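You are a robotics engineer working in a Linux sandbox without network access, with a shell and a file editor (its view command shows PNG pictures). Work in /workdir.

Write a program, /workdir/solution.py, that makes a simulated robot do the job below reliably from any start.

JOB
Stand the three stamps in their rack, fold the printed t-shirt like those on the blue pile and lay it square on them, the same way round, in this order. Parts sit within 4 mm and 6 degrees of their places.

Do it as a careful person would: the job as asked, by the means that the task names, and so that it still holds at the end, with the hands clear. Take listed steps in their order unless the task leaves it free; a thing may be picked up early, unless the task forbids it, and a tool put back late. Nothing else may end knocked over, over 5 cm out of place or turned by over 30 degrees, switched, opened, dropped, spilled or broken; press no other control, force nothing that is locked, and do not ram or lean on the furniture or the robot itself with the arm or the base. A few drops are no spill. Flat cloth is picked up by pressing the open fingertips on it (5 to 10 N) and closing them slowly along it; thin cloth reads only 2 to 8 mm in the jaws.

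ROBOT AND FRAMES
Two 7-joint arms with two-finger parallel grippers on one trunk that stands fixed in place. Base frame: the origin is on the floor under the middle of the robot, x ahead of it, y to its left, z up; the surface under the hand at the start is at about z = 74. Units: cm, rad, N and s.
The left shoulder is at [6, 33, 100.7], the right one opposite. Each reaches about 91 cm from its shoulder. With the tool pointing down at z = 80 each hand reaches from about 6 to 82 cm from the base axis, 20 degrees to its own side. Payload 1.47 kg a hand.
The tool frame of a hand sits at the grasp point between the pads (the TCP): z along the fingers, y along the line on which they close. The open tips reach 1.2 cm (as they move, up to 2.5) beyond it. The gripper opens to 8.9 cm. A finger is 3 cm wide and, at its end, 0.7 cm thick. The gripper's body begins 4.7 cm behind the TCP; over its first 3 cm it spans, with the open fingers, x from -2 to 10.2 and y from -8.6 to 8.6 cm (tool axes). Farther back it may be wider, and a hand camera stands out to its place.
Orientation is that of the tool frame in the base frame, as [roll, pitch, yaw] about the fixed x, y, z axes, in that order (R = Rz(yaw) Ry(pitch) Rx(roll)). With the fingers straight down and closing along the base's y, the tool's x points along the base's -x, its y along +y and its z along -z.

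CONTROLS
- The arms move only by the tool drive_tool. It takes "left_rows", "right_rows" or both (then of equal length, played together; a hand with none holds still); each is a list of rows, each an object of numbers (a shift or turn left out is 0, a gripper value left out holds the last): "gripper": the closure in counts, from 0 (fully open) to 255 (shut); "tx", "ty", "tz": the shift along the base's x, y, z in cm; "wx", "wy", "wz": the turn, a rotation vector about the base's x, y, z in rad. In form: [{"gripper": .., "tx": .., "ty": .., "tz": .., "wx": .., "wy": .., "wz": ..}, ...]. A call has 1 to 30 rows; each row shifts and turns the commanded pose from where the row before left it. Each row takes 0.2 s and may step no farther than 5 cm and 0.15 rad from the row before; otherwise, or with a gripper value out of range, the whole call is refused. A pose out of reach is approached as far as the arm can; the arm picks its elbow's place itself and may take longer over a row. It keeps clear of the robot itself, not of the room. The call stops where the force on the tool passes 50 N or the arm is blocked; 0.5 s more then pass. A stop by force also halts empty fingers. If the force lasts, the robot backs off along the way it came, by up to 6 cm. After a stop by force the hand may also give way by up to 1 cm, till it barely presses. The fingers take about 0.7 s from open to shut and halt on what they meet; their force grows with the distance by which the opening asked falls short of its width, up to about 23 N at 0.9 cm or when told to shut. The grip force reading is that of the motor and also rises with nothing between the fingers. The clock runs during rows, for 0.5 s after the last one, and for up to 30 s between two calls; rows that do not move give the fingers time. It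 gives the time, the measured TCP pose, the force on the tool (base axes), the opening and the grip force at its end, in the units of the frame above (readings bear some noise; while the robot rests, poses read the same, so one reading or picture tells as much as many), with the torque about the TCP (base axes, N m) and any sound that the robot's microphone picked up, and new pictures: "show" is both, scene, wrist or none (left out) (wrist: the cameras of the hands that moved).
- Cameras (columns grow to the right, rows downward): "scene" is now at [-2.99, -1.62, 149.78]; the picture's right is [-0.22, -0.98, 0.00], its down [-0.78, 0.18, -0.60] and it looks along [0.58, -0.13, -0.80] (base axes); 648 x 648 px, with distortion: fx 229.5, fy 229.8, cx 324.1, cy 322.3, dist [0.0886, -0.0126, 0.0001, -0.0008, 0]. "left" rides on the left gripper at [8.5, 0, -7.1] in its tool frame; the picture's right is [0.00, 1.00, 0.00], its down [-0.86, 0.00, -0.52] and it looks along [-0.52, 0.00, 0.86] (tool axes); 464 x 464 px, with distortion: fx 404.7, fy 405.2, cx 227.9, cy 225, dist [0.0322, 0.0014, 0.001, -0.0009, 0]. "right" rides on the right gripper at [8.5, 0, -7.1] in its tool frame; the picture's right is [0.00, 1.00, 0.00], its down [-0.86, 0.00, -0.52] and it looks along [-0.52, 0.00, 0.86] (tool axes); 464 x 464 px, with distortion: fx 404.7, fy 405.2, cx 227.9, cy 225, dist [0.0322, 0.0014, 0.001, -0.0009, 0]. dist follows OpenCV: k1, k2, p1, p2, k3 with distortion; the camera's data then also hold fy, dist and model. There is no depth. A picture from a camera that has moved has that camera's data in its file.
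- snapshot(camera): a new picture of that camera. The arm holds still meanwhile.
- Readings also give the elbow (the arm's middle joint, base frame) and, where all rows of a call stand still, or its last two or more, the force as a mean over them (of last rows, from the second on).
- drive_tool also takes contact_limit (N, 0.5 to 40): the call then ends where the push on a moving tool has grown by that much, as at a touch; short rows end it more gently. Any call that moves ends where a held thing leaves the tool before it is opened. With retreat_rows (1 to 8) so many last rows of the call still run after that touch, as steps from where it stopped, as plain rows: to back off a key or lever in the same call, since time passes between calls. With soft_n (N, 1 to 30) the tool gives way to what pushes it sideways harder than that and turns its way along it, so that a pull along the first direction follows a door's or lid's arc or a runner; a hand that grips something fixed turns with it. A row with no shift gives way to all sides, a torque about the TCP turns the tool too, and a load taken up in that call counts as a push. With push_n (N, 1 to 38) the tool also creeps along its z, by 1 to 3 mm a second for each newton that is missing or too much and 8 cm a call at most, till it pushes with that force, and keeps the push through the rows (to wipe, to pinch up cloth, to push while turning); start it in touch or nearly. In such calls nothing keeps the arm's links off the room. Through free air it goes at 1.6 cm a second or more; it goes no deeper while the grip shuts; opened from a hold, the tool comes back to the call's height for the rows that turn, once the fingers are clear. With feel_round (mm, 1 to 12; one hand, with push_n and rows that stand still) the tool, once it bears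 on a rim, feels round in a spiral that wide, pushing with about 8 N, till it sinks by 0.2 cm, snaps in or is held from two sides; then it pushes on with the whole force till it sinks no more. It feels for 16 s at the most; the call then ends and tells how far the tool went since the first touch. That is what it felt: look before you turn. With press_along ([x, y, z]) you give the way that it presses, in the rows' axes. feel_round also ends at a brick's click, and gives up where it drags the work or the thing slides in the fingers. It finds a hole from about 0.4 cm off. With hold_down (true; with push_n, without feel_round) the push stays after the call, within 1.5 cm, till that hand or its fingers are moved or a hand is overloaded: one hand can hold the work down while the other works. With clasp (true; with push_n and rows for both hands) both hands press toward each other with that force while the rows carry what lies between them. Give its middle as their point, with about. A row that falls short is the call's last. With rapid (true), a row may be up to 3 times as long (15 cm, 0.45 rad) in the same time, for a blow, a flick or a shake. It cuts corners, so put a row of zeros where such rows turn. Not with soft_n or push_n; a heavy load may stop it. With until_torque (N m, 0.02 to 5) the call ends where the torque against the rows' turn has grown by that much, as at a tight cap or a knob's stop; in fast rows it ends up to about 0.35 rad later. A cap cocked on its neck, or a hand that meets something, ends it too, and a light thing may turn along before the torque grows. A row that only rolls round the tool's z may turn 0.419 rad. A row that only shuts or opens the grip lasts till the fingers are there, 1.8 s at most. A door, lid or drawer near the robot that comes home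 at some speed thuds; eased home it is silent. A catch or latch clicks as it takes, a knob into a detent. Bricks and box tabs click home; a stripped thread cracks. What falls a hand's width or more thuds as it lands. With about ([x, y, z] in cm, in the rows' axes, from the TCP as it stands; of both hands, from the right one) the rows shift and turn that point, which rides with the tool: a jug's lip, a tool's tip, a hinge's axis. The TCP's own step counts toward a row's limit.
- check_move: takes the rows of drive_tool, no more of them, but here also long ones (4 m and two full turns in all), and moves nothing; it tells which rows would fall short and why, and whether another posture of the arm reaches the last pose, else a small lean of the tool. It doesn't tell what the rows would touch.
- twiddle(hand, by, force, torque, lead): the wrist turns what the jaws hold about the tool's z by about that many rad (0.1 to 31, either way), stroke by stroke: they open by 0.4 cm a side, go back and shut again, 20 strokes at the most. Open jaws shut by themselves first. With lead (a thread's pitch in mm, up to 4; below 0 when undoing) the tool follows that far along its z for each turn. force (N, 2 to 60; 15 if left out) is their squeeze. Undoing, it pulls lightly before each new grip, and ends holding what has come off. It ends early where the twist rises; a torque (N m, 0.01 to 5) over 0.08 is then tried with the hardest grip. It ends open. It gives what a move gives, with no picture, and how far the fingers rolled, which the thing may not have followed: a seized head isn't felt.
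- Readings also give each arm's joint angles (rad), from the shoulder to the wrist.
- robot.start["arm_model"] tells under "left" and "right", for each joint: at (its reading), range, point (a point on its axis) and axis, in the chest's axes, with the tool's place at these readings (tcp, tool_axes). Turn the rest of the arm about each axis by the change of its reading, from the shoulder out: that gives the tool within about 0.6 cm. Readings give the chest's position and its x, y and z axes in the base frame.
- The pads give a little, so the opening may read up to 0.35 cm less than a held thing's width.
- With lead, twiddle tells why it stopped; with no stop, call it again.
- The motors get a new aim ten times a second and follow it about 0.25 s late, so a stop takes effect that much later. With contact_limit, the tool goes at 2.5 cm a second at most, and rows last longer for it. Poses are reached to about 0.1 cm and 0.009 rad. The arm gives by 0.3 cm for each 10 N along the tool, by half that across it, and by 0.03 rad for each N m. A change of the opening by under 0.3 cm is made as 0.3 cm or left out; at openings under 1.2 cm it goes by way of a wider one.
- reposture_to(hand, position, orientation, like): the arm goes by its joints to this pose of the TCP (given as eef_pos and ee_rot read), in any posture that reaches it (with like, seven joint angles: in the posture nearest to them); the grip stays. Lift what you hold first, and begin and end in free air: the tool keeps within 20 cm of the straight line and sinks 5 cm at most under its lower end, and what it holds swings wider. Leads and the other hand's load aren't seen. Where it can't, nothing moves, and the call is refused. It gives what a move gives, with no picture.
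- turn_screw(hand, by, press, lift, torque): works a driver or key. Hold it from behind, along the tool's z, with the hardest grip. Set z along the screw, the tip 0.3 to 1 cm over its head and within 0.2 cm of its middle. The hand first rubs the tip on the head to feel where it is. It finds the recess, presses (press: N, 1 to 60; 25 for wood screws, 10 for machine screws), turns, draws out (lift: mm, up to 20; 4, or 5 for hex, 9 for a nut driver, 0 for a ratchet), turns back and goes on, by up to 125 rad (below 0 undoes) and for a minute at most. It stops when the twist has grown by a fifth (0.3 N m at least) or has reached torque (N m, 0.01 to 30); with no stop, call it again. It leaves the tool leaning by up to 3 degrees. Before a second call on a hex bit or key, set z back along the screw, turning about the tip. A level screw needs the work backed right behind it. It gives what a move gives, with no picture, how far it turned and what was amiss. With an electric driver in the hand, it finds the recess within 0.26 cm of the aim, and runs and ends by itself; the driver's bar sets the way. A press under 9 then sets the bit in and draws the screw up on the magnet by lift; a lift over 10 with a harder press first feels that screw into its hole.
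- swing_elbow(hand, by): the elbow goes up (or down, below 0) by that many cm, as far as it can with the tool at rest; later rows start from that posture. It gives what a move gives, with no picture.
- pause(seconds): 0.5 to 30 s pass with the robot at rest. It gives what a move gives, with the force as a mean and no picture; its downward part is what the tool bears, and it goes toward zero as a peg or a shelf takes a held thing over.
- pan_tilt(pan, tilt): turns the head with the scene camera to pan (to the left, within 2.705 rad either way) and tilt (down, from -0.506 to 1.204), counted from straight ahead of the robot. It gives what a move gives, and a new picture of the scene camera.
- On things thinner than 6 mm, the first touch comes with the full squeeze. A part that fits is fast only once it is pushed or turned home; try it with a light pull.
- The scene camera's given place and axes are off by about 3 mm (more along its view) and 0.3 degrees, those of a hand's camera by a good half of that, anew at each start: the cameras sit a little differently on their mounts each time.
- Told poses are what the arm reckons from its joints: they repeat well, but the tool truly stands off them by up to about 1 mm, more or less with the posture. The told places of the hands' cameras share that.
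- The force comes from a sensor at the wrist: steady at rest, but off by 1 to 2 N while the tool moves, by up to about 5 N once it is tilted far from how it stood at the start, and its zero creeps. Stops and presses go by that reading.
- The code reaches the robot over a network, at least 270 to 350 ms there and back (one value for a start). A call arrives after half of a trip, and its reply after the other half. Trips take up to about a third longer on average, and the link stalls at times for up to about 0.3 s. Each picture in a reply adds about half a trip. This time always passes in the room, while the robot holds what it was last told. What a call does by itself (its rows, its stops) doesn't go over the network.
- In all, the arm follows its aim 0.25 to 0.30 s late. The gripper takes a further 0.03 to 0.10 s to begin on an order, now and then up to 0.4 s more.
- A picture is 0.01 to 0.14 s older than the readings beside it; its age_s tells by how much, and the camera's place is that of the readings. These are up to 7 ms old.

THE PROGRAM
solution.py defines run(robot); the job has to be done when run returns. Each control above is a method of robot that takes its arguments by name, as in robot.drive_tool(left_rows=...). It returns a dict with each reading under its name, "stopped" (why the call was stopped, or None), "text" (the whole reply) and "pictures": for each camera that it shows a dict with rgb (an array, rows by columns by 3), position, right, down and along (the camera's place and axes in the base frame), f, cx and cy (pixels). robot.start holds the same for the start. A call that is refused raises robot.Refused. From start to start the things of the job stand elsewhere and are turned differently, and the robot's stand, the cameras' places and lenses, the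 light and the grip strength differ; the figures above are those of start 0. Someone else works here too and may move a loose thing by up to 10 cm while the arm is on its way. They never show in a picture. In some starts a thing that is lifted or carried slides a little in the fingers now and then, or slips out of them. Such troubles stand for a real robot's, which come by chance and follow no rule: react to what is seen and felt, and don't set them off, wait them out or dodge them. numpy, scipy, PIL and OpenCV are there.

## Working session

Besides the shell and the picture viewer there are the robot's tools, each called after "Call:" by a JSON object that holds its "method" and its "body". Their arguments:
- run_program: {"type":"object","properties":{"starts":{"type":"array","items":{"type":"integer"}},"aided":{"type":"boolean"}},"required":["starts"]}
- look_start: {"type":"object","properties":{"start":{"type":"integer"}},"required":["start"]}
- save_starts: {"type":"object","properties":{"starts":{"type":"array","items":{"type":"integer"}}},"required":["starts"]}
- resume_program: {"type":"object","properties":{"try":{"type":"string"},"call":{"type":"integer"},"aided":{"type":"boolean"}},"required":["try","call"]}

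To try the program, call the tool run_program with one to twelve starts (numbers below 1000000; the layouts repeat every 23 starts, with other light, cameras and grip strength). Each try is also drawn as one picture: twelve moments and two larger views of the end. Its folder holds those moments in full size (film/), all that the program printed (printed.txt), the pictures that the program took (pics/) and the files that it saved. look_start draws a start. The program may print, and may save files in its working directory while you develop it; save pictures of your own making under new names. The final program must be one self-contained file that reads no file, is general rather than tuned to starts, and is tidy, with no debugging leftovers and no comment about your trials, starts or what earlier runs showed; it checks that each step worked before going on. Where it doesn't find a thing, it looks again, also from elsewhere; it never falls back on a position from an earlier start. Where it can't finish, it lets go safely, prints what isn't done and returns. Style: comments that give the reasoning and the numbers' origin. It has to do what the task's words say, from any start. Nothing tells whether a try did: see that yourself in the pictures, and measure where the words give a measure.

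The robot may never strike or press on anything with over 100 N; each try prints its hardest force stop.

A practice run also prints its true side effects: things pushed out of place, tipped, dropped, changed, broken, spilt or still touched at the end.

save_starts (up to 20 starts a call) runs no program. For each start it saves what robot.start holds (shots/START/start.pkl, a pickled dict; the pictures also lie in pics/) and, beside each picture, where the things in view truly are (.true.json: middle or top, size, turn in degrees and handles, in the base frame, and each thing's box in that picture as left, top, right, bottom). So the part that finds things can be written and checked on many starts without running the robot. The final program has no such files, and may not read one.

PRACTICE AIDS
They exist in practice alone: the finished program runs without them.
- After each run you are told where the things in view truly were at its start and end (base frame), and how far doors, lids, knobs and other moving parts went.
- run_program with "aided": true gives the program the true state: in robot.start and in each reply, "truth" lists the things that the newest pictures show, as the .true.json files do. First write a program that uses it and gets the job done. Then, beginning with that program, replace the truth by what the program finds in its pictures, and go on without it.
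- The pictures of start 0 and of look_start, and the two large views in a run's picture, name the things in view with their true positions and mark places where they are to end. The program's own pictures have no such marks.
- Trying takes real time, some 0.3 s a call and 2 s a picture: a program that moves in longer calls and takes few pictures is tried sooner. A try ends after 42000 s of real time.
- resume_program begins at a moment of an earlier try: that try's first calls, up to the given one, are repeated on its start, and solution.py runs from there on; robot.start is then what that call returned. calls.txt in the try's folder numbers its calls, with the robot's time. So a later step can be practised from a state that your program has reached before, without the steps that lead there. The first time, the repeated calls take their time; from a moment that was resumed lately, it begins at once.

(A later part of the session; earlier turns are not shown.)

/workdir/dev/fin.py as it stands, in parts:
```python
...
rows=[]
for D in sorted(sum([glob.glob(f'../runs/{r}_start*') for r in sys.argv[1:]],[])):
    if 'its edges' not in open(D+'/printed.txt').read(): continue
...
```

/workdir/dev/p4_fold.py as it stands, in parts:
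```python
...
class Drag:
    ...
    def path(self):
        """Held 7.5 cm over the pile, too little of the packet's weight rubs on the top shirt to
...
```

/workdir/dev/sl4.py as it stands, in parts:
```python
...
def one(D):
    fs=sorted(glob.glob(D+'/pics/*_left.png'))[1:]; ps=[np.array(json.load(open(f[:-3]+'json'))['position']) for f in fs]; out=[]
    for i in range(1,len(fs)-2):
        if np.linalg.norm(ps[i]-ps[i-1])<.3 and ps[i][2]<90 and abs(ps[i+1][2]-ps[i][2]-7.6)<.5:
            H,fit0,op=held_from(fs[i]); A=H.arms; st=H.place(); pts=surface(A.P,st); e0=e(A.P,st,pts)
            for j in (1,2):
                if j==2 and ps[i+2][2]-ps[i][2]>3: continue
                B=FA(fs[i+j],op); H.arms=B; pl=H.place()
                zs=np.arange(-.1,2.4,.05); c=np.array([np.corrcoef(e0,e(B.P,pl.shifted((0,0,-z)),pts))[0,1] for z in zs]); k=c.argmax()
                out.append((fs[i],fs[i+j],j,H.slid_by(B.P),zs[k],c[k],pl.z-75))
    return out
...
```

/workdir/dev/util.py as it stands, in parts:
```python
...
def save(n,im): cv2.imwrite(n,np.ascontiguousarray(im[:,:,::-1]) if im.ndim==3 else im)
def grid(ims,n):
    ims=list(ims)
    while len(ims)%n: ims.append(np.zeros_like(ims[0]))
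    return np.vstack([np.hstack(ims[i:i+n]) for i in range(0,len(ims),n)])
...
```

View /workdir/dev/a.png

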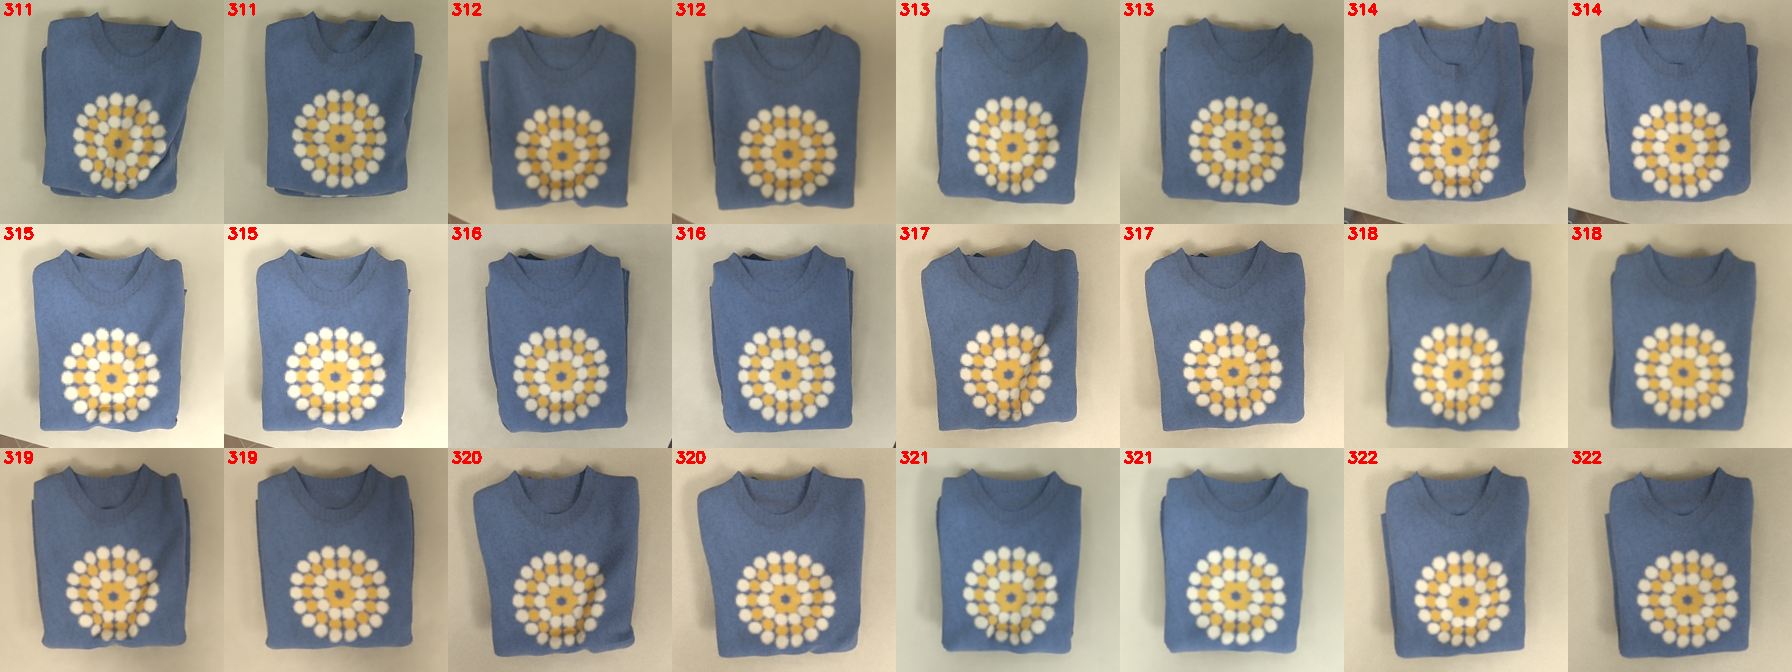

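```bash
cd /workdir/dev; cat > stsheet.py <<'E'
from util import *
import sys,glob,os
from PIL import Image
ims=[]
for R in sys.argv[1:]:
  for f in sorted(glob.glob('../runs/'+R+'/pics/*_left.png'))[1:]:
        im=np.array(Image.open(f).convert('RGB').resize((122,122))); im=(255*(im/255)**.7).astype(np.uint8).copy()
        cv2.putText(im,R[-3:]+' '+os.path.basename(f)[:3],(3,12),0,.4,(255,0,0),1); ims.append(im)
  while len(ims)%16: ims.append(ims[0]*0)
save('b.png',grid(ims,16))
E
python stsheet.py 099_start311 099_start312 099_start313 099_start316 099_start320; grep -n "class StampJob" -A400 p2_stamps.py | cut -d- -f2- | grep -v "#DEV" | head -330
```

```text
226:class StampJob:
    """Puts the stamps into the rack with the left hand, on whose side they stand."""

    HAND = "left"
    CARRY = 7.6  # a carried stamp's height: 2 cm over the handles of those in the rack

    def __init__(self, arms, table):
        self.arms, self.table = arms, table
        self.rack = None
        self.filled = []  # indices of the pockets that hold a stamp
        # A picture of the rack with only seated stamps on it, the rack's place and their number.
        self.tidy_view = None
        self.overview = None  # the picture in which the latest loose stamp was found

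    @property
    def seated(self):
        return [pockets_of(self.rack)[index] for index in self.filled]

    def run(self):
        """Each round looks at how things stand, and then does one thing about it."""
        in_vain = 0
        for rounds_left in range(23, -1, -1):  # a stamp that drops may take four more rounds
            stray = self.inspect_rack()
            if len(self.filled) == 3:
                return
            if rounds_left == 0 or in_vain == 2:
                break
            if stray is not None and self.take_off_rack(stray):
                continue
            stamp, stands = self.find_stamp(rounds_left)
            if stands:
                self.transfer(stamp)
            elif stamp is not None:
                self.stand_up(stamp)
            else:
                in_vain += 1
        raise Trouble(f"only {len(self.filled)} of the stamps are in the rack")

    def overviews(self):
        """Pictures to search in: first the head's, then the hand's from several places."""
        self.arms.park(self.HAND)
        yield self.arms.picture("scene")
        for back, right in ((22, 35), (22, 55), (22, 18), (40, 35)):
            point = np.array([self.table.front + back, self.table.left - right, TABLE])
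            yield self.look_at(point, 45)

    def look_at(self, point, distance, across=None):
        """`across` is the yaw of a thing whose y axis should run across the picture."""
        yaw = bearing(point - SHOULDER[self.HAND]) + 125  # keeps the wrist off its ends
        if across is not None:
            yaw += wrap(across - yaw, 180)
        return self.arms.look_down(self.HAND, point, distance, yaw)

    def rack_guesses(self):
        if self.rack is not None:
            yield self.rack
        for picture in self.overviews():
            rack = spot_rack(picture, self.table, (60, 15), 50)
            if rack is not None:
                yield rack

    def inspect_rack(self):
        """Measure the rack from close above and check the stamps that were put in it. Gives the
        spot where one has dropped onto it, or None."""
        self.arms.open_wide(self.HAND)
        for guess in self.rack_guesses():
            picture = self.look_at(guess.pos, 30, across=guess.yaw)
            rack = spot_rack(picture, self.table, guess, 3.0)
            if rack is None:
                continue
            rack = rack._replace(yaw=guess.yaw + wrap(rack.yaw - guess.yaw, 180))
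            stamps = [pockets_of(rack)[index] for index in self.filled]
            rack, fit = fit_edges(picture, rack, rack_marks(picture, rack, stamps), 0.7, 4)
            if fit > 0.4:
                self.rack = rack
                if self.tidy_view is None:
                    self.filled = list(range(3))
                sure = [index for index, pocket in zip(self.filled, self.seated)
                        if holds_stamp(picture, pocket)]
                if self.tidy_view is None or len(sure) > self.tidy_view[2]:
                    self.tidy_view = picture, rack, len(sure)
                self.filled = sure
                return spot_change(self.tidy_view[:2], (picture, rack))
        raise Trouble("the rack was not found")

    def find_stamp(self, turn):
        """A loose stamp (or None) and whether it stands. One may be in the way of the wide grip
        on a fallen one, so those that stand come first, and the fallen ones take turns."""
        for overview in self.overviews():
            self.overview, fallen = overview, []
            for spot in spot_loose_stamps(overview, self.table, self.rack, self.seated):
                stamp, stands = spot_stamp(self.look_at(spot, 27), self.table, self.rack, spot)
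                if stands:
                    return stamp, True
                if stamp is not None:
                    fallen.append(stamp)
            if fallen:
                return fallen[turn % len(fallen)], False
        return None, False

    @staticmethod
    def grip_on(stamp, turn, lean):
        """The hand's pose on a stamp's handle, the lowest corner of the tips 5 mm over the
        block. The fingers shut along the stamp's y at a `turn` of 0 or 180, else along x."""
        rot = tool(stamp.yaw + turn, lean)
        tips = 0.5 + 1.2 * abs(np.sin(np.radians(lean))) + STAMP_BLOCK[3]
        middle = stamp.pos + (0, 0, tips + 1.1 * np.cos(np.radians(lean)))
        return Waypoint(middle - (tip_length(0) - 1.1) * rot[:, 2], rot)

    def choose_grip(self, stamp, pocket):
        """The grip that reaches both stamp and pocket with the least lean and turning, or None.
        A far place is reached by leaning, and the stamp stays upright if both leans are alike."""
        options = []
        for turn, flip, lean in product(range(0, 360, 90), (0, 180), (0, -12, 12, -22, 20, -35)):
            ends = (self.grip_on(stamp, turn, lean), self.grip_on(pocket, turn + flip, lean))
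            rolls = [wrist_roll(self.HAND, way) for way in ends]
            need = max(stretch(self.HAND, raised(way, height))
                       for way in ends for height in (0, self.CARRY))
            if need < MAX_STRETCH and max(np.abs(rolls)) < 150:
                cost = 5 * abs(lean) + abs(rolls[0] - rolls[1]) + 0.3 * max(np.abs(rolls))
                options.append((cost, turn, flip, lean))
        return min(options)[1:] if options else None

    def transfer(self, stamp):
        """One go at bringing a stamp to a pocket. The caller looks at what came of it."""
        # The farthest pocket first: a leaning hand then has no stamp beneath it.
        index = max((index for index in range(3) if index not in self.filled), key=lambda index:
                    np.linalg.norm(pockets_of(self.rack)[index].pos - SHOULDER[self.HAND]))
        grip = self.choose_grip(stamp, pockets_of(self.rack)[index])
        if grip is None:
            self.bring_near(stamp)
            return
        turn, flip, lean = grip
        handle = 2 * STAMP_HANDLE[1 if turn % 180 == 0 else 0]
        held = self.pick(stamp, turn, lean, handle)
        if held:
            self.leave_edge(stamp)
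            if held.is_held() and self.insert(held, index, turn + flip, lean):
                self.filled.append(index)
            elif held.is_held():
                self.set_down(self.grip_on(stamp, turn, lean))
        self.let_go()

    def leave_edge(self, stamp):
        """Near the table's edge, a fall from carrying height may end on the floor. So there the
        stamp first goes inward just 1 cm over the table, from where it would land on its face."""
        low = raised(self.arms.pose(self.HAND), 1.0, step=1.5)
        for shift in shifts_from_edge(self.overview, self.table, stamp):
            inward = low._replace(pos=low.pos + shift)
            if stretch(self.HAND, raised(inward, self.CARRY)) < MAX_STRETCH:
                self.arms.move(self.HAND, low, low, inward)
                return

    def let_go(self):
        opening = min(self.arms.opening(self.HAND) + 1.4, FULL_OPENING)
        now = self.arms.pose(self.HAND)._replace(opening=opening)
        self.arms.move(self.HAND, now, now, now, raised(now, 4, step=2), raised(now, 12))

    def rehandle(self, grip, wish):
        """Come down on a fallen stamp with the fingers wide, and set it down with the hand's
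        pose near to `wish`. False if they shut on nothing."""
        arms, opening = self.arms, 7.5
        arms.travel(self.HAND, drawn_in(self.HAND, raised(grip, 12)._replace(opening=opening)))
        if not arms.move(self.HAND, raised(grip, 6), grip, contact_limit=4):
            # The tips have landed on something, and would jam on it as they reach out in shutting.
            room = tip_length(0) - tip_length(opening) + 0.2
            arms.move(self.HAND, raised(arms.pose(self.HAND), room))
        # The fingers shut slowly and the hand gives way, in case a tip rides up a sloping side.
        widths = [*np.arange(opening, 1, -0.5), 0, 0]
        shut = arms.move(self.HAND, *[arms.pose(self.HAND)._replace(opening=width)
                                      for width in widths], soft_n=4)
        caught = shut and 1.5 < arms.opening(self.HAND) < opening - 0.5
        if caught:
            self.set_down(wish)
        self.let_go()
        return caught

    def easiest_grip(self, place, turns):
        """The grip at one of `turns` that the arm reaches with the least lean."""
        grips = [self.grip_on(place, turn, lean)
                 for lean, turn in product((0, -15, 15, -30, 25, -45), turns)]
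        return first_in_reach(self.HAND, [grip for grip in grips
                                          if abs(wrist_roll(self.HAND, grip)) < 120], spare=1)

    def stand_up(self, stamp):
        """Take a fallen stamp by the sides of its block and tip it back by 80 degrees, from
        where it settles on its face. The camera lets the hand lean 25 degrees to its side."""
        middle = stamp.to_base((0, 0, 2.1))
        grip, tipped = (Waypoint(middle - 1.2 * rot[:, 2], rot)
                        for rot in (tool(stamp.yaw + 180, lean) for lean in (25, -55)))
        if abs(wrist_roll(self.HAND, grip)) < 140 and stretch(self.HAND, grip) < MAX_STRETCH:
            self.rehandle(grip, tipped)
        else:
            # 1.2 cm lower than on a standing stamp, the tips are 9 mm over the table.
            self.bring_near(stamp.shifted((0, 0, -1.2)))

    def bring_near(self, stamp):
        """Put a stamp where the next round can deal with it: across the arm's line, and 58 cm
        from the shoulder at most, which leaves the wrist 11 cm for leaning."""
        grip = self.easiest_grip(stamp, (0, 180, 90, 270))
        outward = (stamp.pos - SHOULDER[self.HAND]) * (1, 1, 0)
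        nearer = grip.pos + min(0, 58 / np.linalg.norm(outward) - 1) * outward
        wishes = [Waypoint(nearer, spin([0, 0, bearing(outward) + side - stamp.yaw]) @ grip.rot)
                  for side in (-90, 90)]
        self.rehandle(grip, min(wishes, key=lambda way: abs(
            wrist_roll(self.HAND, way) - wrist_roll(self.HAND, grip) / 2)))

    def take_off_rack(self, spot):
        """Bring a stamp that has dropped onto the rack back to the table, however it lies. The
        fingers shut across the rack, clear of the stamps in it. False if they catch nothing."""
        # Tips that slip over the edge of a block would wedge on its top. Set as for a stamp on
        # the rim, they take any standing one by its handle, and a lying one by half its block.
        grip = self.easiest_grip(Place(*spot[:2], RIM, self.rack.yaw), (-90, 90))
        return self.rehandle(grip, raised(grip, TABLE - RIM))

    def pick(self, stamp, turn, lean, handle):
        """Shut the fingers on the handle. Gives the held stamp, or None if it is not there."""
        arms, opening = self.arms, handle + 1.8
        arms.travel(self.HAND, drawn_in(self.HAND, raised(self.grip_on(stamp, turn, lean), 11)))
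        above = raised(self.grip_on(stamp, turn, lean), self.CARRY, step=1.5)
        arms.move(self.HAND, above._replace(opening=opening), above, show="wrist")
        # The rack will be seen from this same height, so the camera's own error cancels.
        stamp, fit = fit_stamp(arms.picture(self.HAND), stamp, 0.6, 4)
        if fit < 0.42:
            return None
        grip = self.grip_on(stamp, turn, lean)
        if not arms.move(self.HAND, raised(grip, 3.5), grip, contact_limit=5, show="wrist"):
            return None
        # Someone may have moved it meanwhile.
        if fit_stamp(arms.picture(self.HAND), stamp, 0.2)[1] < 0.35:
            return None
        arms.move(self.HAND, *[arms.pose(self.HAND)._replace(opening=width)
                               for width in (handle + 0.6, handle - 0.2, 0, 0)], show="wrist")
        if abs(arms.opening(self.HAND) - handle) > 0.35:
            return None
        # Shutting has moved the stamp to the middle between the fingers, and only that way.
        picture, across = arms.picture(self.HAND), grip.rot[:, 1]
        centred, _ = fit_stamp(picture, stamp, 0.5)
        return HeldStamp(arms, self.HAND, picture,
                         stamp.shifted((centred.pos - stamp.pos) @ across * across))

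    def carry_to(self, goal):
        """Carry at a level by rows, turning the way round that the wrist allows."""
        start = self.arms.pose(self.HAND)
        turn = bearing(goal.rot[:, 1]) - bearing(start.rot[:, 1])
        by_wrist = MIRROR[self.HAND] * (wrist_roll(self.HAND, start) - wrist_roll(self.HAND, goal))
        turn = by_wrist + wrap(turn - by_wrist)
        lifted = raised(start, goal.pos[2] - start.pos[2], step=1.5)
        path = [Waypoint(lifted.pos + share * (goal.pos - lifted.pos),
                         spin([0, 0, share * turn]) @ start.rot, step=2.5)
                for share in (1 / 3, 2 / 3, 1)]
        return self.arms.move(self.HAND, lifted, *path, goal, goal, show="wrist")

    def insert(self, held, index, turn, lean):
        """Bring the held stamp down into a pocket. False if it is not seated."""
        arms = self.arms
        # Of the four corners to lead with, first those that the arm reaches best.
        corners = sorted(product((-1, 1), (-1, 1), [0]), key=lambda corner: stretch(
            self.HAND, self.way_in(self.grip_on(pockets_of(self.rack)[index], turn, lean),
                                   pockets_of(self.rack)[index], corner)[0]))
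        # A slide is allowed for while the fingers still have over half of the handle, which
        # saves two carries. In the first go the stamp may slide while tilted, and so get askew.
        for corner, most_slide in zip(corners, (0.8, 0.15)):
            pockets = pockets_of(self.rack)
            above = self.grip_on(pockets[index]._replace(z=TABLE + self.CARRY), turn, lean)
            arrived = self.carry_to(above)
            picture = arms.picture(self.HAND)
            if not arrived or not held.is_held() or held.measure_slide(picture) > most_slide:
                return False
            marks = rack_marks(picture, self.rack, [held.place()] + self.seated)
            marks = marks[np.linalg.norm(marks[:, 0] - pockets[index].pos, axis=1) < 8]
            pocket, fit = fit_edges(picture, pockets[index], marks, 0.8)
            if fit < 0.42:
                return False
            arms.move(self.HAND, *self.way_in(held.pose_for(pocket), pocket, corner),
                      contact_limit=6, show="wrist")
            if not held.is_held():
                return False
            held.measure_slide(arms.picture(self.HAND))
            if abs(held.place().z - pocket.z) < 0.35:
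                return True
        return False

    @staticmethod
    def way_in(seated, pocket, corner):
        """The hand's path to its pose `seated`. The play is no more than the arm's own error,
        so the stamp goes in corner first: tilted, it dips that corner in well clear of the
        walls, slides it into the pocket's corner, comes upright about it and sinks."""
        pivot = pocket.to_base(np.multiply(corner, STAMP_BLOCK[:3]))
        axis = np.cross((0, 0, 1), spin([0, 0, pocket.yaw]) @ corner)

        def way(slope, from_walls, depth, step):
            turn = spin(slope * axis)
            target = pocket.to_base(np.multiply(corner, np.subtract(POCKET[:3], from_walls))
                                    + (0, 0, POCKET[3] - depth))
            return Waypoint(target + turn @ (seated.pos - pivot), turn @ seated.rot, step=step)

        # With a slope of 9 degrees and that corner 3.5 mm deep, the other corners stay 2.5 mm
        # over the rim. Each waypoint comes twice, as the arm would cut the corners otherwise.
        ways = (way(9, 0.55, -0.5, 1.5), way(9, 0.55, 0.35, 0.4), way(9, -0.05, 0.35, 0.3),
                way(0, -0.03, 0.35, 0.25), way(0, 0.02, 1.4, 0.25))
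        return [way for way in ways for _ in range(2)]

    def set_down(self, wish):
        """Lower the held stamp until it touches, with the hand's pose as near to `wish` as bare
        table and the arm allow. A leaning hand needs room under its body too, and a stamp that
        drops at the next lift should land well away from the table's front and left edges."""
        plan = Plan(self.arms.picture("scene"), (*wish.pos[:2], TABLE), 35, 1)
        bare = plan.bare() & self.table.holds(plan.points)
        low = ~plan.grown(~ndimage.binary_closing(bare | plan.cloth()), 5) * 1.0
        options = [(np.inf, wish)]
        for spot, turn in product(plan.points[~plan.grown(~bare, 5)][::3], range(-180, 180, 30)):
            way = Waypoint(np.array([*spot[:2], wish.pos[2]]), spin([0, 0, turn]) @ wish.rot)
            body = spot - np.outer((7, 14), way.rot[:, 2] * (1, 1, 0))
            # Under 25 cm of stretch the elbow is bent as far as it goes.
            if (25 < stretch(self.HAND, way) < MAX_STRETCH - 2
                    and abs(wrist_roll(self.HAND, way)) < 120
                    and self.table.holds(spot + (-10, 10, 0))
                    and sample(low, plan.to_cells(body)).all()):
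                options.append((np.linalg.norm(way.pos - wish.pos) + 0.1 * abs(turn), way))
        way = min(options, key=lambda option: option[0])[1]
        self.carry_to(raised(way, self.CARRY))
        if self.arms.opening(self.HAND) > 1:  # else it has slipped out on the way
            self.arms.move(self.HAND, raised(way, -0.5, step=0.28), contact_limit=4)


class HeldStamp:
    """A stamp that rides with the hand."""

    def __init__(self, arms, hand, picture, stamp):
```

View /workdir/dev/b.png

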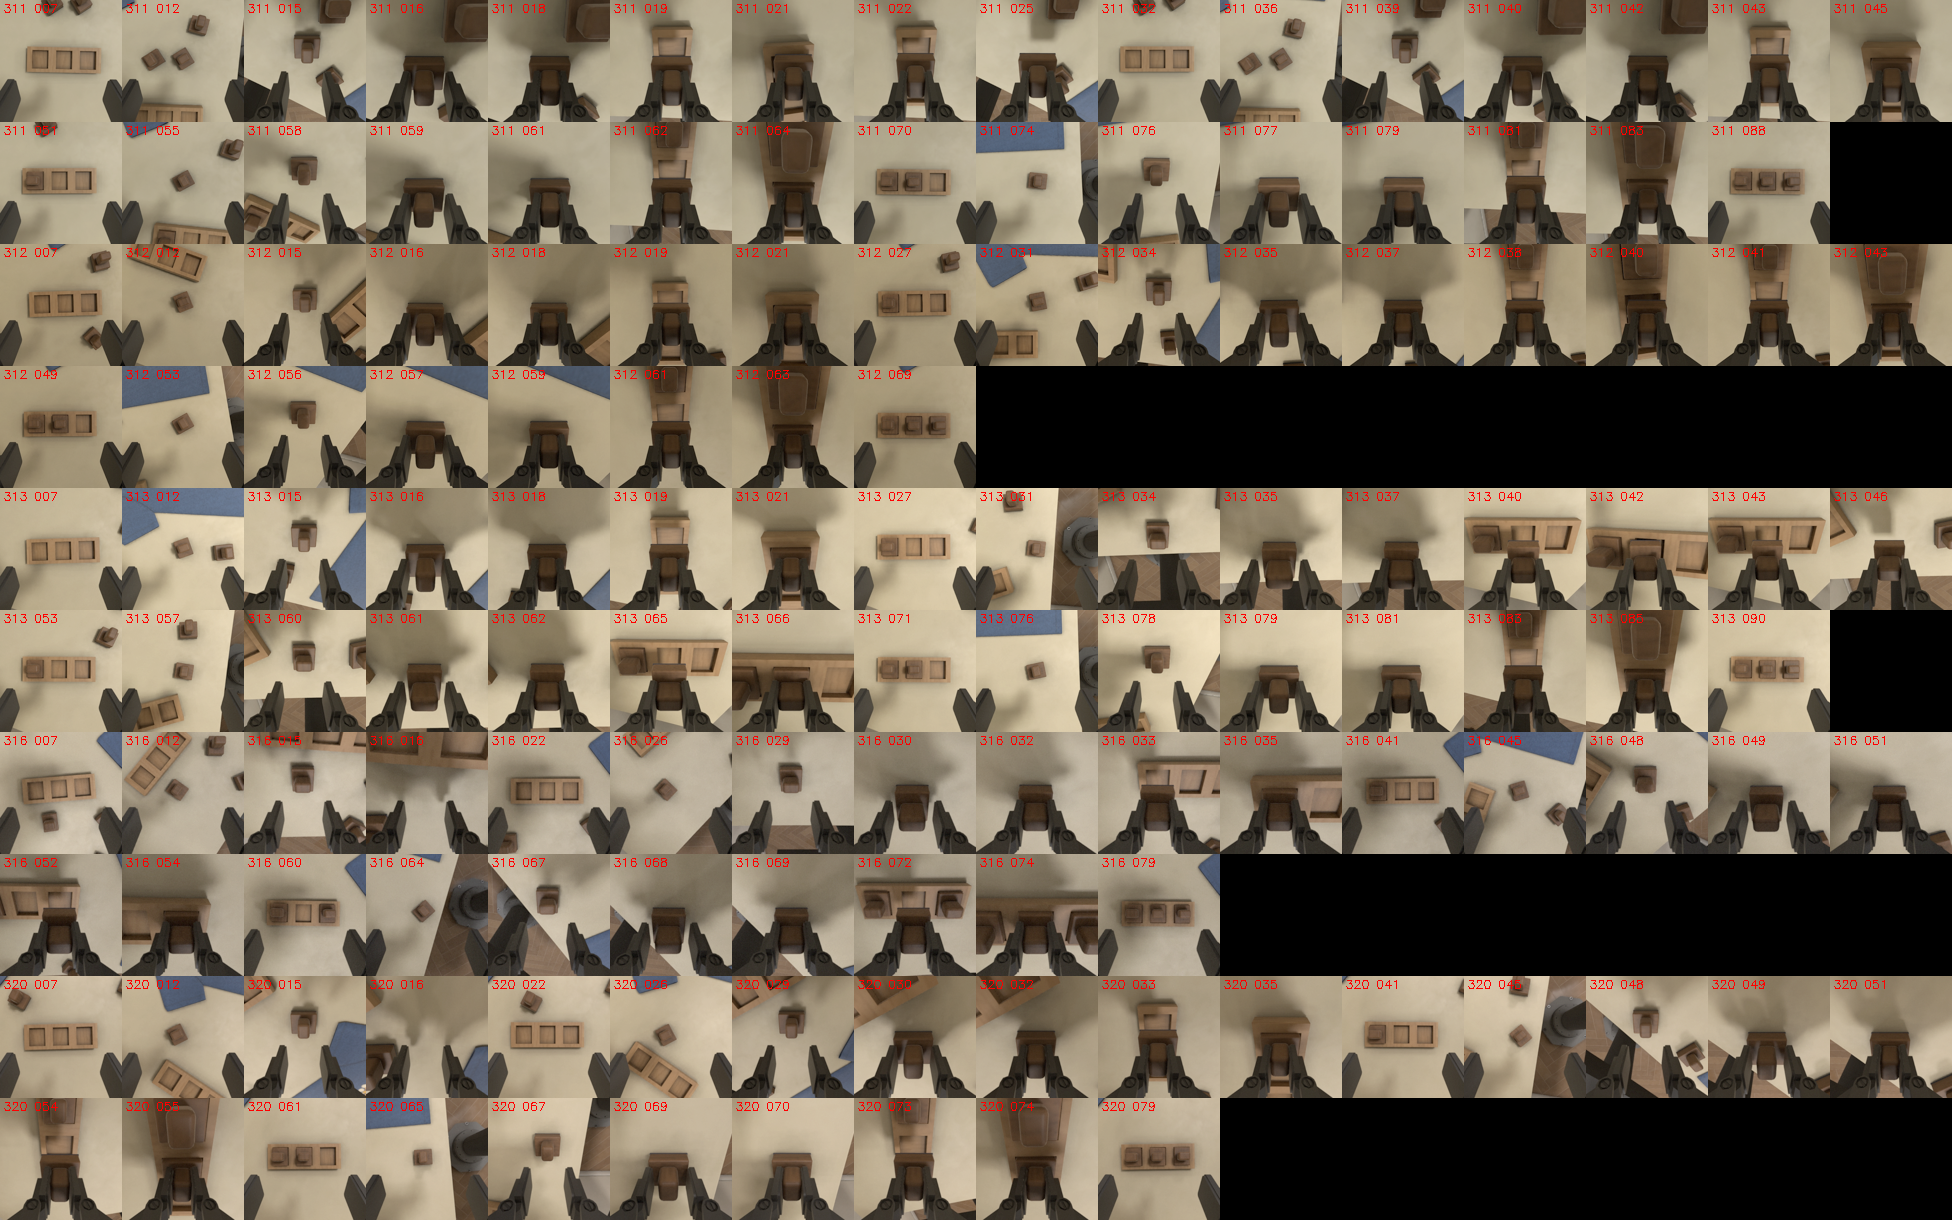

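Call:
{"method": "run_program", "body": {"starts": [323,324,325,326,327,328,329,330,331,332,333,334]}}

```text
start 323: the program ran to its end; ended at 467 s after 164 calls; force stops 0; side effects: none; picture: runs/100_start323/film.png
truly, at the start (base frame, cm): stamp rack middle [43.0, 39.3, 75.0], turned 146.0 degrees; carved stamp middle [45.3, 7.9, 76.3], turned -146.0 degrees; carved stamp middle [48.5, 17.3, 76.3], turned -104.0 degrees; carved stamp middle [62.3, 16.2, 76.3], turned -65.0 degrees; printed t-shirt middle [55.1, -15.0, 74.2], its own corners (two of the hem, then the upper outer ends) [[32.0, 1.7, 74.2], [32.0, -31.6, 74.2], [66.6, -40.2, 74.3], [66.6, 10.2, 74.3]], the middle of its top edge [75.4, -15.0, 74.2], 100% lying open
truly, at the end (base frame, cm): stamp rack middle [42.5, 39.1, 75.0], turned 146.0 degrees; carved stamp middle [39.1, 34.1, 77.3], turned -34.0 degrees; carved stamp middle [46.1, 44.3, 77.3], turned -35.0 degrees; carved stamp middle [42.6, 39.1, 77.3], turned -34.0 degrees; printed t-shirt middle [50.1, -53.0, 79.4], its own corners (two of the hem, then the upper outer ends) [[56.0, -50.8, 79.7], [56.8, -57.0, 79.6], [55.9, -49.9, 79.4], [50.7, -56.2, 79.6]], the middle of its top edge [61.1, -53.7, 78.3], 27% lying open; folded blue t-shirt middle [52.0, -52.9, 77.1], turned -94.0 degrees; folded blue t-shirt middle [53.0, -54.1, 75.0], turned -96.0 degrees
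The three stamps stand in their rack.
The t-shirt lies on the pile, with its edges up to 0.6 cm and its size -0.2 cm beyond the pile's, and its print 1.4 cm off theirs.

start 324: the program ran to its end; ended at 594 s after 213 calls; force stops 0; side effects: none; picture: runs/100_start324/film.png
truly, at the start (base frame, cm): stamp rack middle [73.5, 23.8, 75.0], turned -161.0 degrees; carved stamp middle [58.0, 36.3, 76.3], turned -142.0 degrees; carved stamp middle [43.6, 17.3, 76.3], turned -40.0 degrees; carved stamp middle [63.2, 20.9, 76.3], turned 4.0 degrees; printed t-shirt middle [65.1, -15.0, 74.2], its own corners (two of the hem, then the upper outer ends) [[42.0, 1.7, 74.2], [42.0, -31.6, 74.2], [76.6, -40.2, 74.3], [76.6, 10.2, 74.3]], the middle of its top edge [85.4, -15.0, 74.2], 100% lying open
truly, at the end (base frame, cm): stamp rack middle [73.0, 23.8, 75.0], turned -160.0 degrees; carved stamp middle [73.1, 23.7, 77.3], turned -161.0 degrees; carved stamp middle [75.1, 17.9, 77.3], turned 21.0 degrees; carved stamp middle [70.9, 29.6, 77.3], turned 19.0 degrees; printed t-shirt middle [54.3, -48.0, 79.3], its own corners (two of the hem, then the upper outer ends) [[62.8, -46.1, 79.4], [63.2, -50.7, 78.9], [59.1, -45.6, 79.2], [57.7, -52.5, 79.4]], the middle of its top edge [65.8, -47.2, 78.3], 26% lying open; folded blue t-shirt middle [56.2, -48.6, 77.1], turned -95.0 degrees
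The three stamps stand in their rack.
The t-shirt lies on the pile, with its edges up to 1.1 cm and its size 0.9 cm beyond the pile's, and its print 1.3 cm off theirs.

start 325: the program ran to its end; ended at 505 s after 175 calls; force stops 0; side effects: none; picture: runs/100_start325/film.png
truly, at the start (base frame, cm): stamp rack middle [66.5, 21.9, 75.0], turned -172.0 degrees; carved stamp middle [53.7, 10.3, 76.3], turned 59.0 degrees; carved stamp middle [51.5, 27.2, 76.3], turned 165.0 degrees; carved stamp middle [43.0, 14.1, 76.3], turned -87.0 degrees; printed t-shirt middle [65.1, -15.0, 74.2], its own corners (two of the hem, then the upper outer ends) [[42.0, 1.7, 74.2], [42.0, -31.6, 74.2], [76.6, -40.2, 74.3], [76.6, 10.2, 74.3]], the middle of its top edge [85.4, -15.0, 74.2], 100% lying open
truly, at the end (base frame, cm): stamp rack middle [66.1, 22.3, 75.0], turned -172.0 degrees; carved stamp middle [66.2, 22.2, 77.3], turned 8.0 degrees; carved stamp middle [65.3, 28.4, 77.3], turned -173.0 degrees; carved stamp middle [67.1, 16.1, 77.3], turned 9.0 degrees; printed t-shirt middle [62.2, -53.8, 79.3], its own corners (two of the hem, then the upper outer ends) [[71.6, -50.2, 79.0], [70.8, -56.3, 79.1], [68.5, -52.5, 78.7], [65.3, -59.3, 79.5]], the middle of its top edge [73.3, -54.2, 78.5], 28% lying open
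The three stamps stand in their rack.
The t-shirt lies on the pile, with its edges up to 0.2 cm and its size -0.0 cm beyond the pile's, and its print 1.3 cm off theirs.

start 326: the program ran to its end; ended at 492 s after 176 calls; force stops 0; side effects: none; picture: runs/100_start326/film.png
truly, at the start (base frame, cm): stamp rack middle [65.5, 29.1, 75.0], turned -174.0 degrees; carved stamp middle [44.8, 11.5, 76.3], turned 112.0 degrees; carved stamp middle [55.7, -0.6, 76.3], turned -89.0 degrees; carved stamp middle [48.2, 4.2, 76.3], turned -172.0 degrees; printed t-shirt middle [65.1, -25.0, 74.2], its own corners (two of the hem, then the upper outer ends) [[42.0, -8.3, 74.2], [42.0, -41.6, 74.2], [76.6, -50.2, 74.3], [76.6, 0.2, 74.3]], the middle of its top edge [85.4, -25.0, 74.2], 100% lying open
truly, at the end (base frame, cm): stamp rack middle [65.1, 29.6, 75.0], turned -174.0 degrees; carved stamp middle [65.1, 29.5, 77.3], turned -173.0 degrees; carved stamp middle [65.8, 23.4, 77.3], turned 7.0 degrees; carved stamp middle [64.4, 35.7, 77.3], turned -174.0 degrees; printed t-shirt middle [57.9, -67.0, 79.3], its own corners (two of the hem, then the upper outer ends) [[62.9, -60.2, 79.8], [67.0, -70.1, 79.0], [63.6, -63.3, 79.2], [64.0, -69.5, 79.8]], the middle of its top edge [68.5, -62.8, 78.3], 29% lying open
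The three stamps stand in their rack.
The t-shirt lies on the pile, with its edges up to 1.0 cm and its size 1.5 cm beyond the pile's, and its print 1.2 cm off theirs.

start 327: the program ran to its end; ended at 522 s after 186 calls; force stops 0; side effects: none; picture: runs/100_start327/film.png
truly, at the start (base frame, cm): stamp rack middle [73.0, 28.8, 75.0], turned 97.0 degrees; carved stamp middle [49.8, 31.0, 76.3], turned -42.0 degrees; carved stamp middle [47.8, 14.5, 76.3], turned -64.0 degrees; carved stamp middle [58.1, 35.7, 76.3], turned -4.0 degrees; printed t-shirt middle [65.1, -10.0, 74.2], its own corners (two of the hem, then the upper outer ends) [[42.0, 6.7, 74.2], [42.0, -26.6, 74.2], [76.6, -35.2, 74.3], [76.6, 15.2, 74.3]], the middle of its top edge [85.4, -10.0, 74.2], 100% lying open
truly, at the end (base frame, cm): stamp rack middle [72.4, 29.0, 75.0], turned 97.0 degrees; carved stamp middle [72.4, 29.0, 77.3], turned -83.0 degrees; carved stamp middle [66.3, 28.2, 77.3], turned -83.0 degrees; carved stamp middle [78.6, 29.7, 77.3], turned -84.0 degrees; printed t-shirt middle [53.7, -43.3, 79.4], its own corners (two of the hem, then the upper outer ends) [[60.1, -42.2, 79.1], [60.4, -46.7, 79.1], [60.9, -42.6, 78.9], [55.3, -45.0, 79.3]], the middle of its top edge [65.5, -43.6, 78.3], 29% lying open; folded blue t-shirt middle [56.0, -43.9, 77.1], turned -99.0 degrees
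The three stamps stand in their rack.
The t-shirt lies on the pile, with its edges up to 1.1 cm and its size 0.5 cm beyond the pile's, and its print 1.4 cm off theirs.

start 328: the program ran to its end; ended at 516 s after 182 calls; force stops 0; side effects: none; picture: runs/100_start328/film.png
truly, at the start (base frame, cm): stamp rack middle [71.0, 27.4, 75.0], turned -111.0 degrees; carved stamp middle [70.2, 15.3, 76.3], turned 98.0 degrees; carved stamp middle [57.0, 2.0, 76.3], turned -91.0 degrees; carved stamp middle [51.9, 19.0, 76.3], turned -20.0 degrees; printed t-shirt middle [65.1, -20.0, 74.2], its own corners (two of the hem, then the upper outer ends) [[42.0, -3.3, 74.2], [42.0, -36.6, 74.2], [76.6, -45.2, 74.3], [76.6, 5.2, 74.3]], the middle of its top edge [85.4, -20.0, 74.2], 100% lying open
truly, at the end (base frame, cm): stamp rack middle [70.4, 27.1, 75.0], turned -110.0 degrees; carved stamp middle [76.3, 24.9, 77.3], turned 71.0 degrees; carved stamp middle [70.5, 27.1, 77.3], turned -110.0 degrees; carved stamp middle [64.7, 29.2, 77.3], turned 69.0 degrees; printed t-shirt middle [59.0, -57.5, 79.3], its own corners (two of the hem, then the upper outer ends) [[64.0, -54.0, 79.4], [66.9, -59.5, 79.2], [65.0, -53.4, 79.0], [63.6, -61.9, 79.4]], the middle of its top edge [70.3, -56.9, 78.3], 28% lying open
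The three stamps stand in their rack.
The t-shirt lies on the pile, with its edges up to 1.3 cm and its size 1.5 cm beyond the pile's, and its print 0.3 cm off theirs.

start 329: the program ran to its end; ended at 458 s after 166 calls; force stops 0; side effects: none; picture: runs/100_start329/film.png
truly, at the start (base frame, cm): stamp rack middle [54.9, 11.7, 75.0], turned -85.0 degrees; carved stamp middle [38.0, 11.6, 76.3], turned -103.0 degrees; carved stamp middle [40.2, -4.3, 76.3], turned 2.0 degrees; carved stamp middle [51.1, -10.3, 76.3], turned -4.0 degrees; printed t-shirt middle [60.1, -30.0, 74.2], its own corners (two of the hem, then the upper outer ends) [[37.0, -13.3, 74.2], [37.0, -46.6, 74.2], [71.6, -55.2, 74.3], [71.6, -4.8, 74.3]], the middle of its top edge [80.4, -30.0, 74.2], 100% lying open
truly, at the end (base frame, cm): stamp rack middle [54.8, 12.0, 75.0], turned -85.0 degrees; carved stamp middle [61.0, 12.4, 77.3], turned -86.0 degrees; carved stamp middle [54.9, 11.9, 77.3], turned 95.0 degrees; carved stamp middle [48.7, 11.4, 77.3], turned 95.0 degrees; printed t-shirt middle [52.6, -66.9, 79.4], its own corners (two of the hem, then the upper outer ends) [[59.3, -64.1, 80.0], [59.4, -73.6, 79.3], [58.6, -64.4, 80.0], [55.3, -73.7, 80.0]], the middle of its top edge [63.4, -70.0, 78.3], 27% lying open
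The three stamps stand in their rack.
The t-shirt lies on the pile, with its edges up to 1.0 cm and its size 0.4 cm beyond the pile's, and its print 1.2 cm off theirs.

start 330: the program ran to its end; ended at 445 s after 164 calls; force stops 0; side effects: none; picture: runs/100_start330/film.png
truly, at the start (base frame, cm): stamp rack middle [45.6, 27.4, 75.0], turned -86.0 degrees; carved stamp middle [43.1, 6.3, 76.3], turned 58.0 degrees; carved stamp middle [40.4, 15.7, 76.3], turned -69.0 degrees; carved stamp middle [60.0, 15.8, 76.3], turned 151.0 degrees; printed t-shirt middle [55.1, -20.0, 74.2], its own corners (two of the hem, then the upper outer ends) [[32.0, -3.3, 74.2], [32.0, -36.6, 74.2], [66.6, -45.2, 74.3], [66.6, 5.2, 74.3]], the middle of its top edge [75.4, -20.0, 74.2], 100% lying open
truly, at the end (base frame, cm): stamp rack middle [45.3, 27.6, 75.0], turned -86.0 degrees; carved stamp middle [39.1, 27.2, 77.3], turned 95.0 degrees; carved stamp middle [45.3, 27.7, 77.3], turned -86.0 degrees; carved stamp middle [51.5, 28.0, 77.3], turned 93.0 degrees; printed t-shirt middle [44.4, -55.0, 79.3], its own corners (two of the hem, then the upper outer ends) [[52.0, -52.4, 79.2], [52.5, -57.1, 79.2], [49.6, -52.4, 79.0], [47.0, -59.0, 79.4]], the middle of its top edge [56.0, -55.8, 78.3], 28% lying open; folded blue t-shirt middle [46.9, -54.8, 77.1], turned -91.0 degrees; folded blue t-shirt middle [47.9, -55.7, 75.0], turned -93.0 degrees
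The three stamps stand in their rack.
The t-shirt lies on the pile, with its edges up to 1.3 cm and its size 0.3 cm beyond the pile's, and its print 1.6 cm off theirs.

start 331: the program ran to its end; ended at 527 s after 187 calls; force stops 0; side effects: none; picture: runs/100_start331/film.png
truly, at the start (base frame, cm): stamp rack middle [62.5, 24.0, 75.0], turned 95.0 degrees; carved stamp middle [47.7, 0.7, 76.3], turned -170.0 degrees; carved stamp middle [70.3, 9.9, 76.3], turned -106.0 degrees; carved stamp middle [46.3, 25.6, 76.3], turned -16.0 degrees; printed t-shirt middle [65.1, -20.0, 74.2], its own corners (two of the hem, then the upper outer ends) [[42.0, -3.3, 74.2], [42.0, -36.6, 74.2], [76.6, -45.2, 74.3], [76.6, 5.2, 74.3]], the middle of its top edge [85.4, -20.0, 74.2], 100% lying open
truly, at the end (base frame, cm): stamp rack middle [62.0, 24.4, 75.0], turned 94.0 degrees; carved stamp middle [55.9, 23.9, 77.3], turned -86.0 degrees; carved stamp middle [68.3, 24.8, 77.3], turned -86.0 degrees; carved stamp middle [62.1, 24.3, 77.3], turned -85.0 degrees; printed t-shirt middle [52.9, -56.5, 79.4], its own corners (two of the hem, then the upper outer ends) [[57.0, -51.9, 79.0], [61.4, -58.3, 79.0], [57.9, -52.3, 78.8], [57.9, -59.8, 79.5]], the middle of its top edge [64.0, -53.4, 78.3], 28% lying open; folded blue t-shirt middle [54.4, -56.4, 77.1], turned -77.0 degrees
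The three stamps stand in their rack.
The t-shirt lies on the pile, with its edges up to 0.9 cm and its size 1.3 cm beyond the pile's, and its print 1.0 cm off theirs.

start 332: the program ran to its end; ended at 459 s after 170 calls; force stops 0; side effects: none; picture: runs/100_start332/film.png
truly, at the start (base frame, cm): stamp rack middle [59.4, 32.5, 75.0], turned 93.0 degrees; carved stamp middle [55.1, 8.2, 76.3], turned -180.0 degrees; carved stamp middle [63.7, 22.2, 76.3], turned -40.0 degrees; carved stamp middle [44.8, 16.0, 76.3], turned -17.0 degrees; printed t-shirt middle [60.1, -15.0, 74.2], its own corners (two of the hem, then the upper outer ends) [[37.0, 1.7, 74.2], [37.0, -31.6, 74.2], [71.6, -40.2, 74.3], [71.6, 10.2, 74.3]], the middle of its top edge [80.4, -15.0, 74.2], 100% lying open
truly, at the end (base frame, cm): stamp rack middle [59.2, 32.8, 75.0], turned 92.0 degrees; carved stamp middle [53.1, 32.5, 77.3], turned -87.0 degrees; carved stamp middle [65.5, 33.0, 77.3], turned -88.0 degrees; carved stamp middle [59.3, 32.8, 77.3], turned 93.0 degrees; printed t-shirt middle [49.0, -52.6, 79.3], its own corners (two of the hem, then the upper outer ends) [[58.0, -49.5, 79.6], [59.0, -55.5, 79.0], [54.2, -47.8, 79.1], [52.2, -57.4, 79.4]], the middle of its top edge [60.0, -51.1, 78.5], 27% lying open; folded blue t-shirt middle [50.3, -52.8, 77.1], turned -85.0 degrees; folded blue t-shirt middle [51.6, -53.3, 75.0], turned -88.0 degrees
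The three stamps stand in their rack.
The t-shirt lies on the pile, with its edges up to 0.2 cm and its size -0.2 cm beyond the pile's, and its print 1.5 cm off theirs.

start 333: the program ran to its end; ended at 527 s after 185 calls; force stops 0; side effects: none; picture: runs/100_start333/film.png
truly, at the start (base frame, cm): stamp rack middle [74.0, 19.0, 75.0], turned 53.0 degrees; carved stamp middle [49.0, -3.5, 76.3], turned -133.0 degrees; carved stamp middle [57.9, 0.8, 76.3], turned 102.0 degrees; carved stamp middle [68.4, -9.0, 76.3], turned 162.0 degrees; printed t-shirt middle [70.1, -30.0, 74.2], its own corners (two of the hem, then the upper outer ends) [[47.0, -13.3, 74.2], [47.0, -46.6, 74.2], [81.6, -55.2, 74.3], [81.6, -4.8, 74.3]], the middle of its top edge [90.4, -30.0, 74.2], 100% lying open
truly, at the end (base frame, cm): stamp rack middle [73.2, 18.8, 75.0], turned 52.0 degrees; carved stamp middle [78.2, 15.1, 77.3], turned -127.0 degrees; carved stamp middle [73.2, 18.8, 77.3], turned 51.0 degrees; carved stamp middle [68.4, 22.7, 77.3], turned -128.0 degrees; printed t-shirt middle [69.1, -68.3, 79.3], its own corners (two of the hem, then the upper outer ends) [[76.8, -68.0, 78.8], [77.3, -70.6, 79.0], [74.0, -64.6, 79.2], [73.0, -72.7, 79.4]], the middle of its top edge [80.8, -68.9, 78.3], 27% lying open
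The three stamps stand in their rack.
The t-shirt lies on the pile, with its edges up to 0.3 cm and its size 0.3 cm beyond the pile's, and its print 0.7 cm off theirs.

start 334: the program ran to its end; ended at 559 s after 201 calls; force stops 0; side effects: none; picture: runs/100_start334/film.png
truly, at the start (base frame, cm): stamp rack middle [60.7, 19.5, 75.0], turned -86.0 degrees; carved stamp middle [54.4, -5.2, 76.3], turned 171.0 degrees; carved stamp middle [57.5, 3.8, 76.3], turned -52.0 degrees; carved stamp middle [65.1, 4.8, 76.3], turned 38.0 degrees; printed t-shirt middle [70.1, -30.0, 74.2], its own corners (two of the hem, then the upper outer ends) [[47.0, -13.3, 74.2], [47.0, -46.6, 74.2], [81.6, -55.2, 74.3], [81.6, -4.8, 74.3]], the middle of its top edge [90.4, -30.0, 74.2], 100% lying open
truly, at the end (base frame, cm): stamp rack middle [60.3, 19.8, 75.0], turned -86.0 degrees; carved stamp middle [54.2, 19.4, 77.3], turned -85.0 degrees; carved stamp middle [66.5, 20.2, 77.3], turned -87.0 degrees; carved stamp middle [60.4, 19.8, 77.3], turned 94.0 degrees; printed t-shirt middle [67.2, -69.7, 79.4], its own corners (two of the hem, then the upper outer ends) [[74.8, -66.1, 78.9], [74.5, -73.8, 79.2], [72.1, -67.4, 79.0], [72.1, -75.1, 80.1]], the middle of its top edge [77.3, -73.0, 78.3], 28% lying open
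The three stamps stand in their rack.
The t-shirt lies on the pile, with its edges up to 1.2 cm and its size 1.1 cm beyond the pile's, and its print 1.3 cm off theirs.
```

```bash
cd /workdir/dev; python rid.py 100 | cut -c1-120; cd ..; L=""; for d in runs/100_*; do n=$(ls $d/pics/*_left.png | wc -l); echo -n "${d#runs/100_start}:$n "; [ $n -gt 23 ] && L="$L ${d#runs/}"; done; cd dev; python stsheet.py $L
```

```text
323  | w11.9 ahead 0.5 0.5 print [-1.2 -0.2] back -0.9  | w12.4 ahead 0.6 0.6 print [-1.4 -0.5] back -1.0
324  | w12.0 ahead 0.7 1.1 print [-1.2  0.1] back 0.0  | w12.2 ahead 0.8 1.1 print [-1.3  0.2] back -0.1
325  | w11.8 ahead -0.4 -0.4 print [-0.9 -0.7] back -0.5  | w12.2 ahead -0.4 -0.4 print [-1.  -0.6] back -0.4
326  | w11.8 ahead 0.4 0.7 print [-1.  -0.2] back 0.4  | w12.5 ahead 0.6 0.8 print [-1.1 -0.6] back 0.0
327  | w11.6 ahead 0.9 1.0 print [-1.   0.7] back -0.4  | w12.5 ahead 1.1 1.1 print [-1.3  0.4] back -0.5
328  | w11.9 ahead 0.3 1.1 print [-0.4  0.2] back 1.0  | w12.5 ahead 0.0 0.8 print [-0.2 -0.3] back 1.0
329  | w11.8 ahead 0.8 0.8 print [-1.1 -0.6] back -0.3  | w12.1 ahead 0.5 0.6 print [-1.  -0.7] back -0.3
330  | w11.9 ahead 1.2 1.2 print [-1.5 -0.2] back -1.0  | w12.5 ahead 1.3 1.3 print [-1.6 -0.4] back -1.1
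331  | w11.5 ahead 0.2 0.2 print [-1.   0.2] back -0.0  | w12.6 ahead -0.0 -0.0 print [-1.  -0.1] back -0.0
332  | w11.4 ahead 0.2 0.3 print [-1.6  0.6] back -0.6  | w12.2 ahead 0.2 0.2 print [-1.5  0.1] back -0.2
333  | w11.7 ahead 0.1 0.1 print [-0.7  0.7] back 0.2  | w12.4 ahead 0.1 0.2 print [-0.7  0.5] back 0.1
334  | w11.3 ahead -0.3 -0.1 print [ 0.4 -0.5] back 0.9  | w12.1 ahead 0.1 0.1 print [ 0.  -1.1] back 0.5
323:23 324:35 325:23 326:23 327:23 328:23 329:23 330:23 331:27 332:23 333:23 334:27 
```

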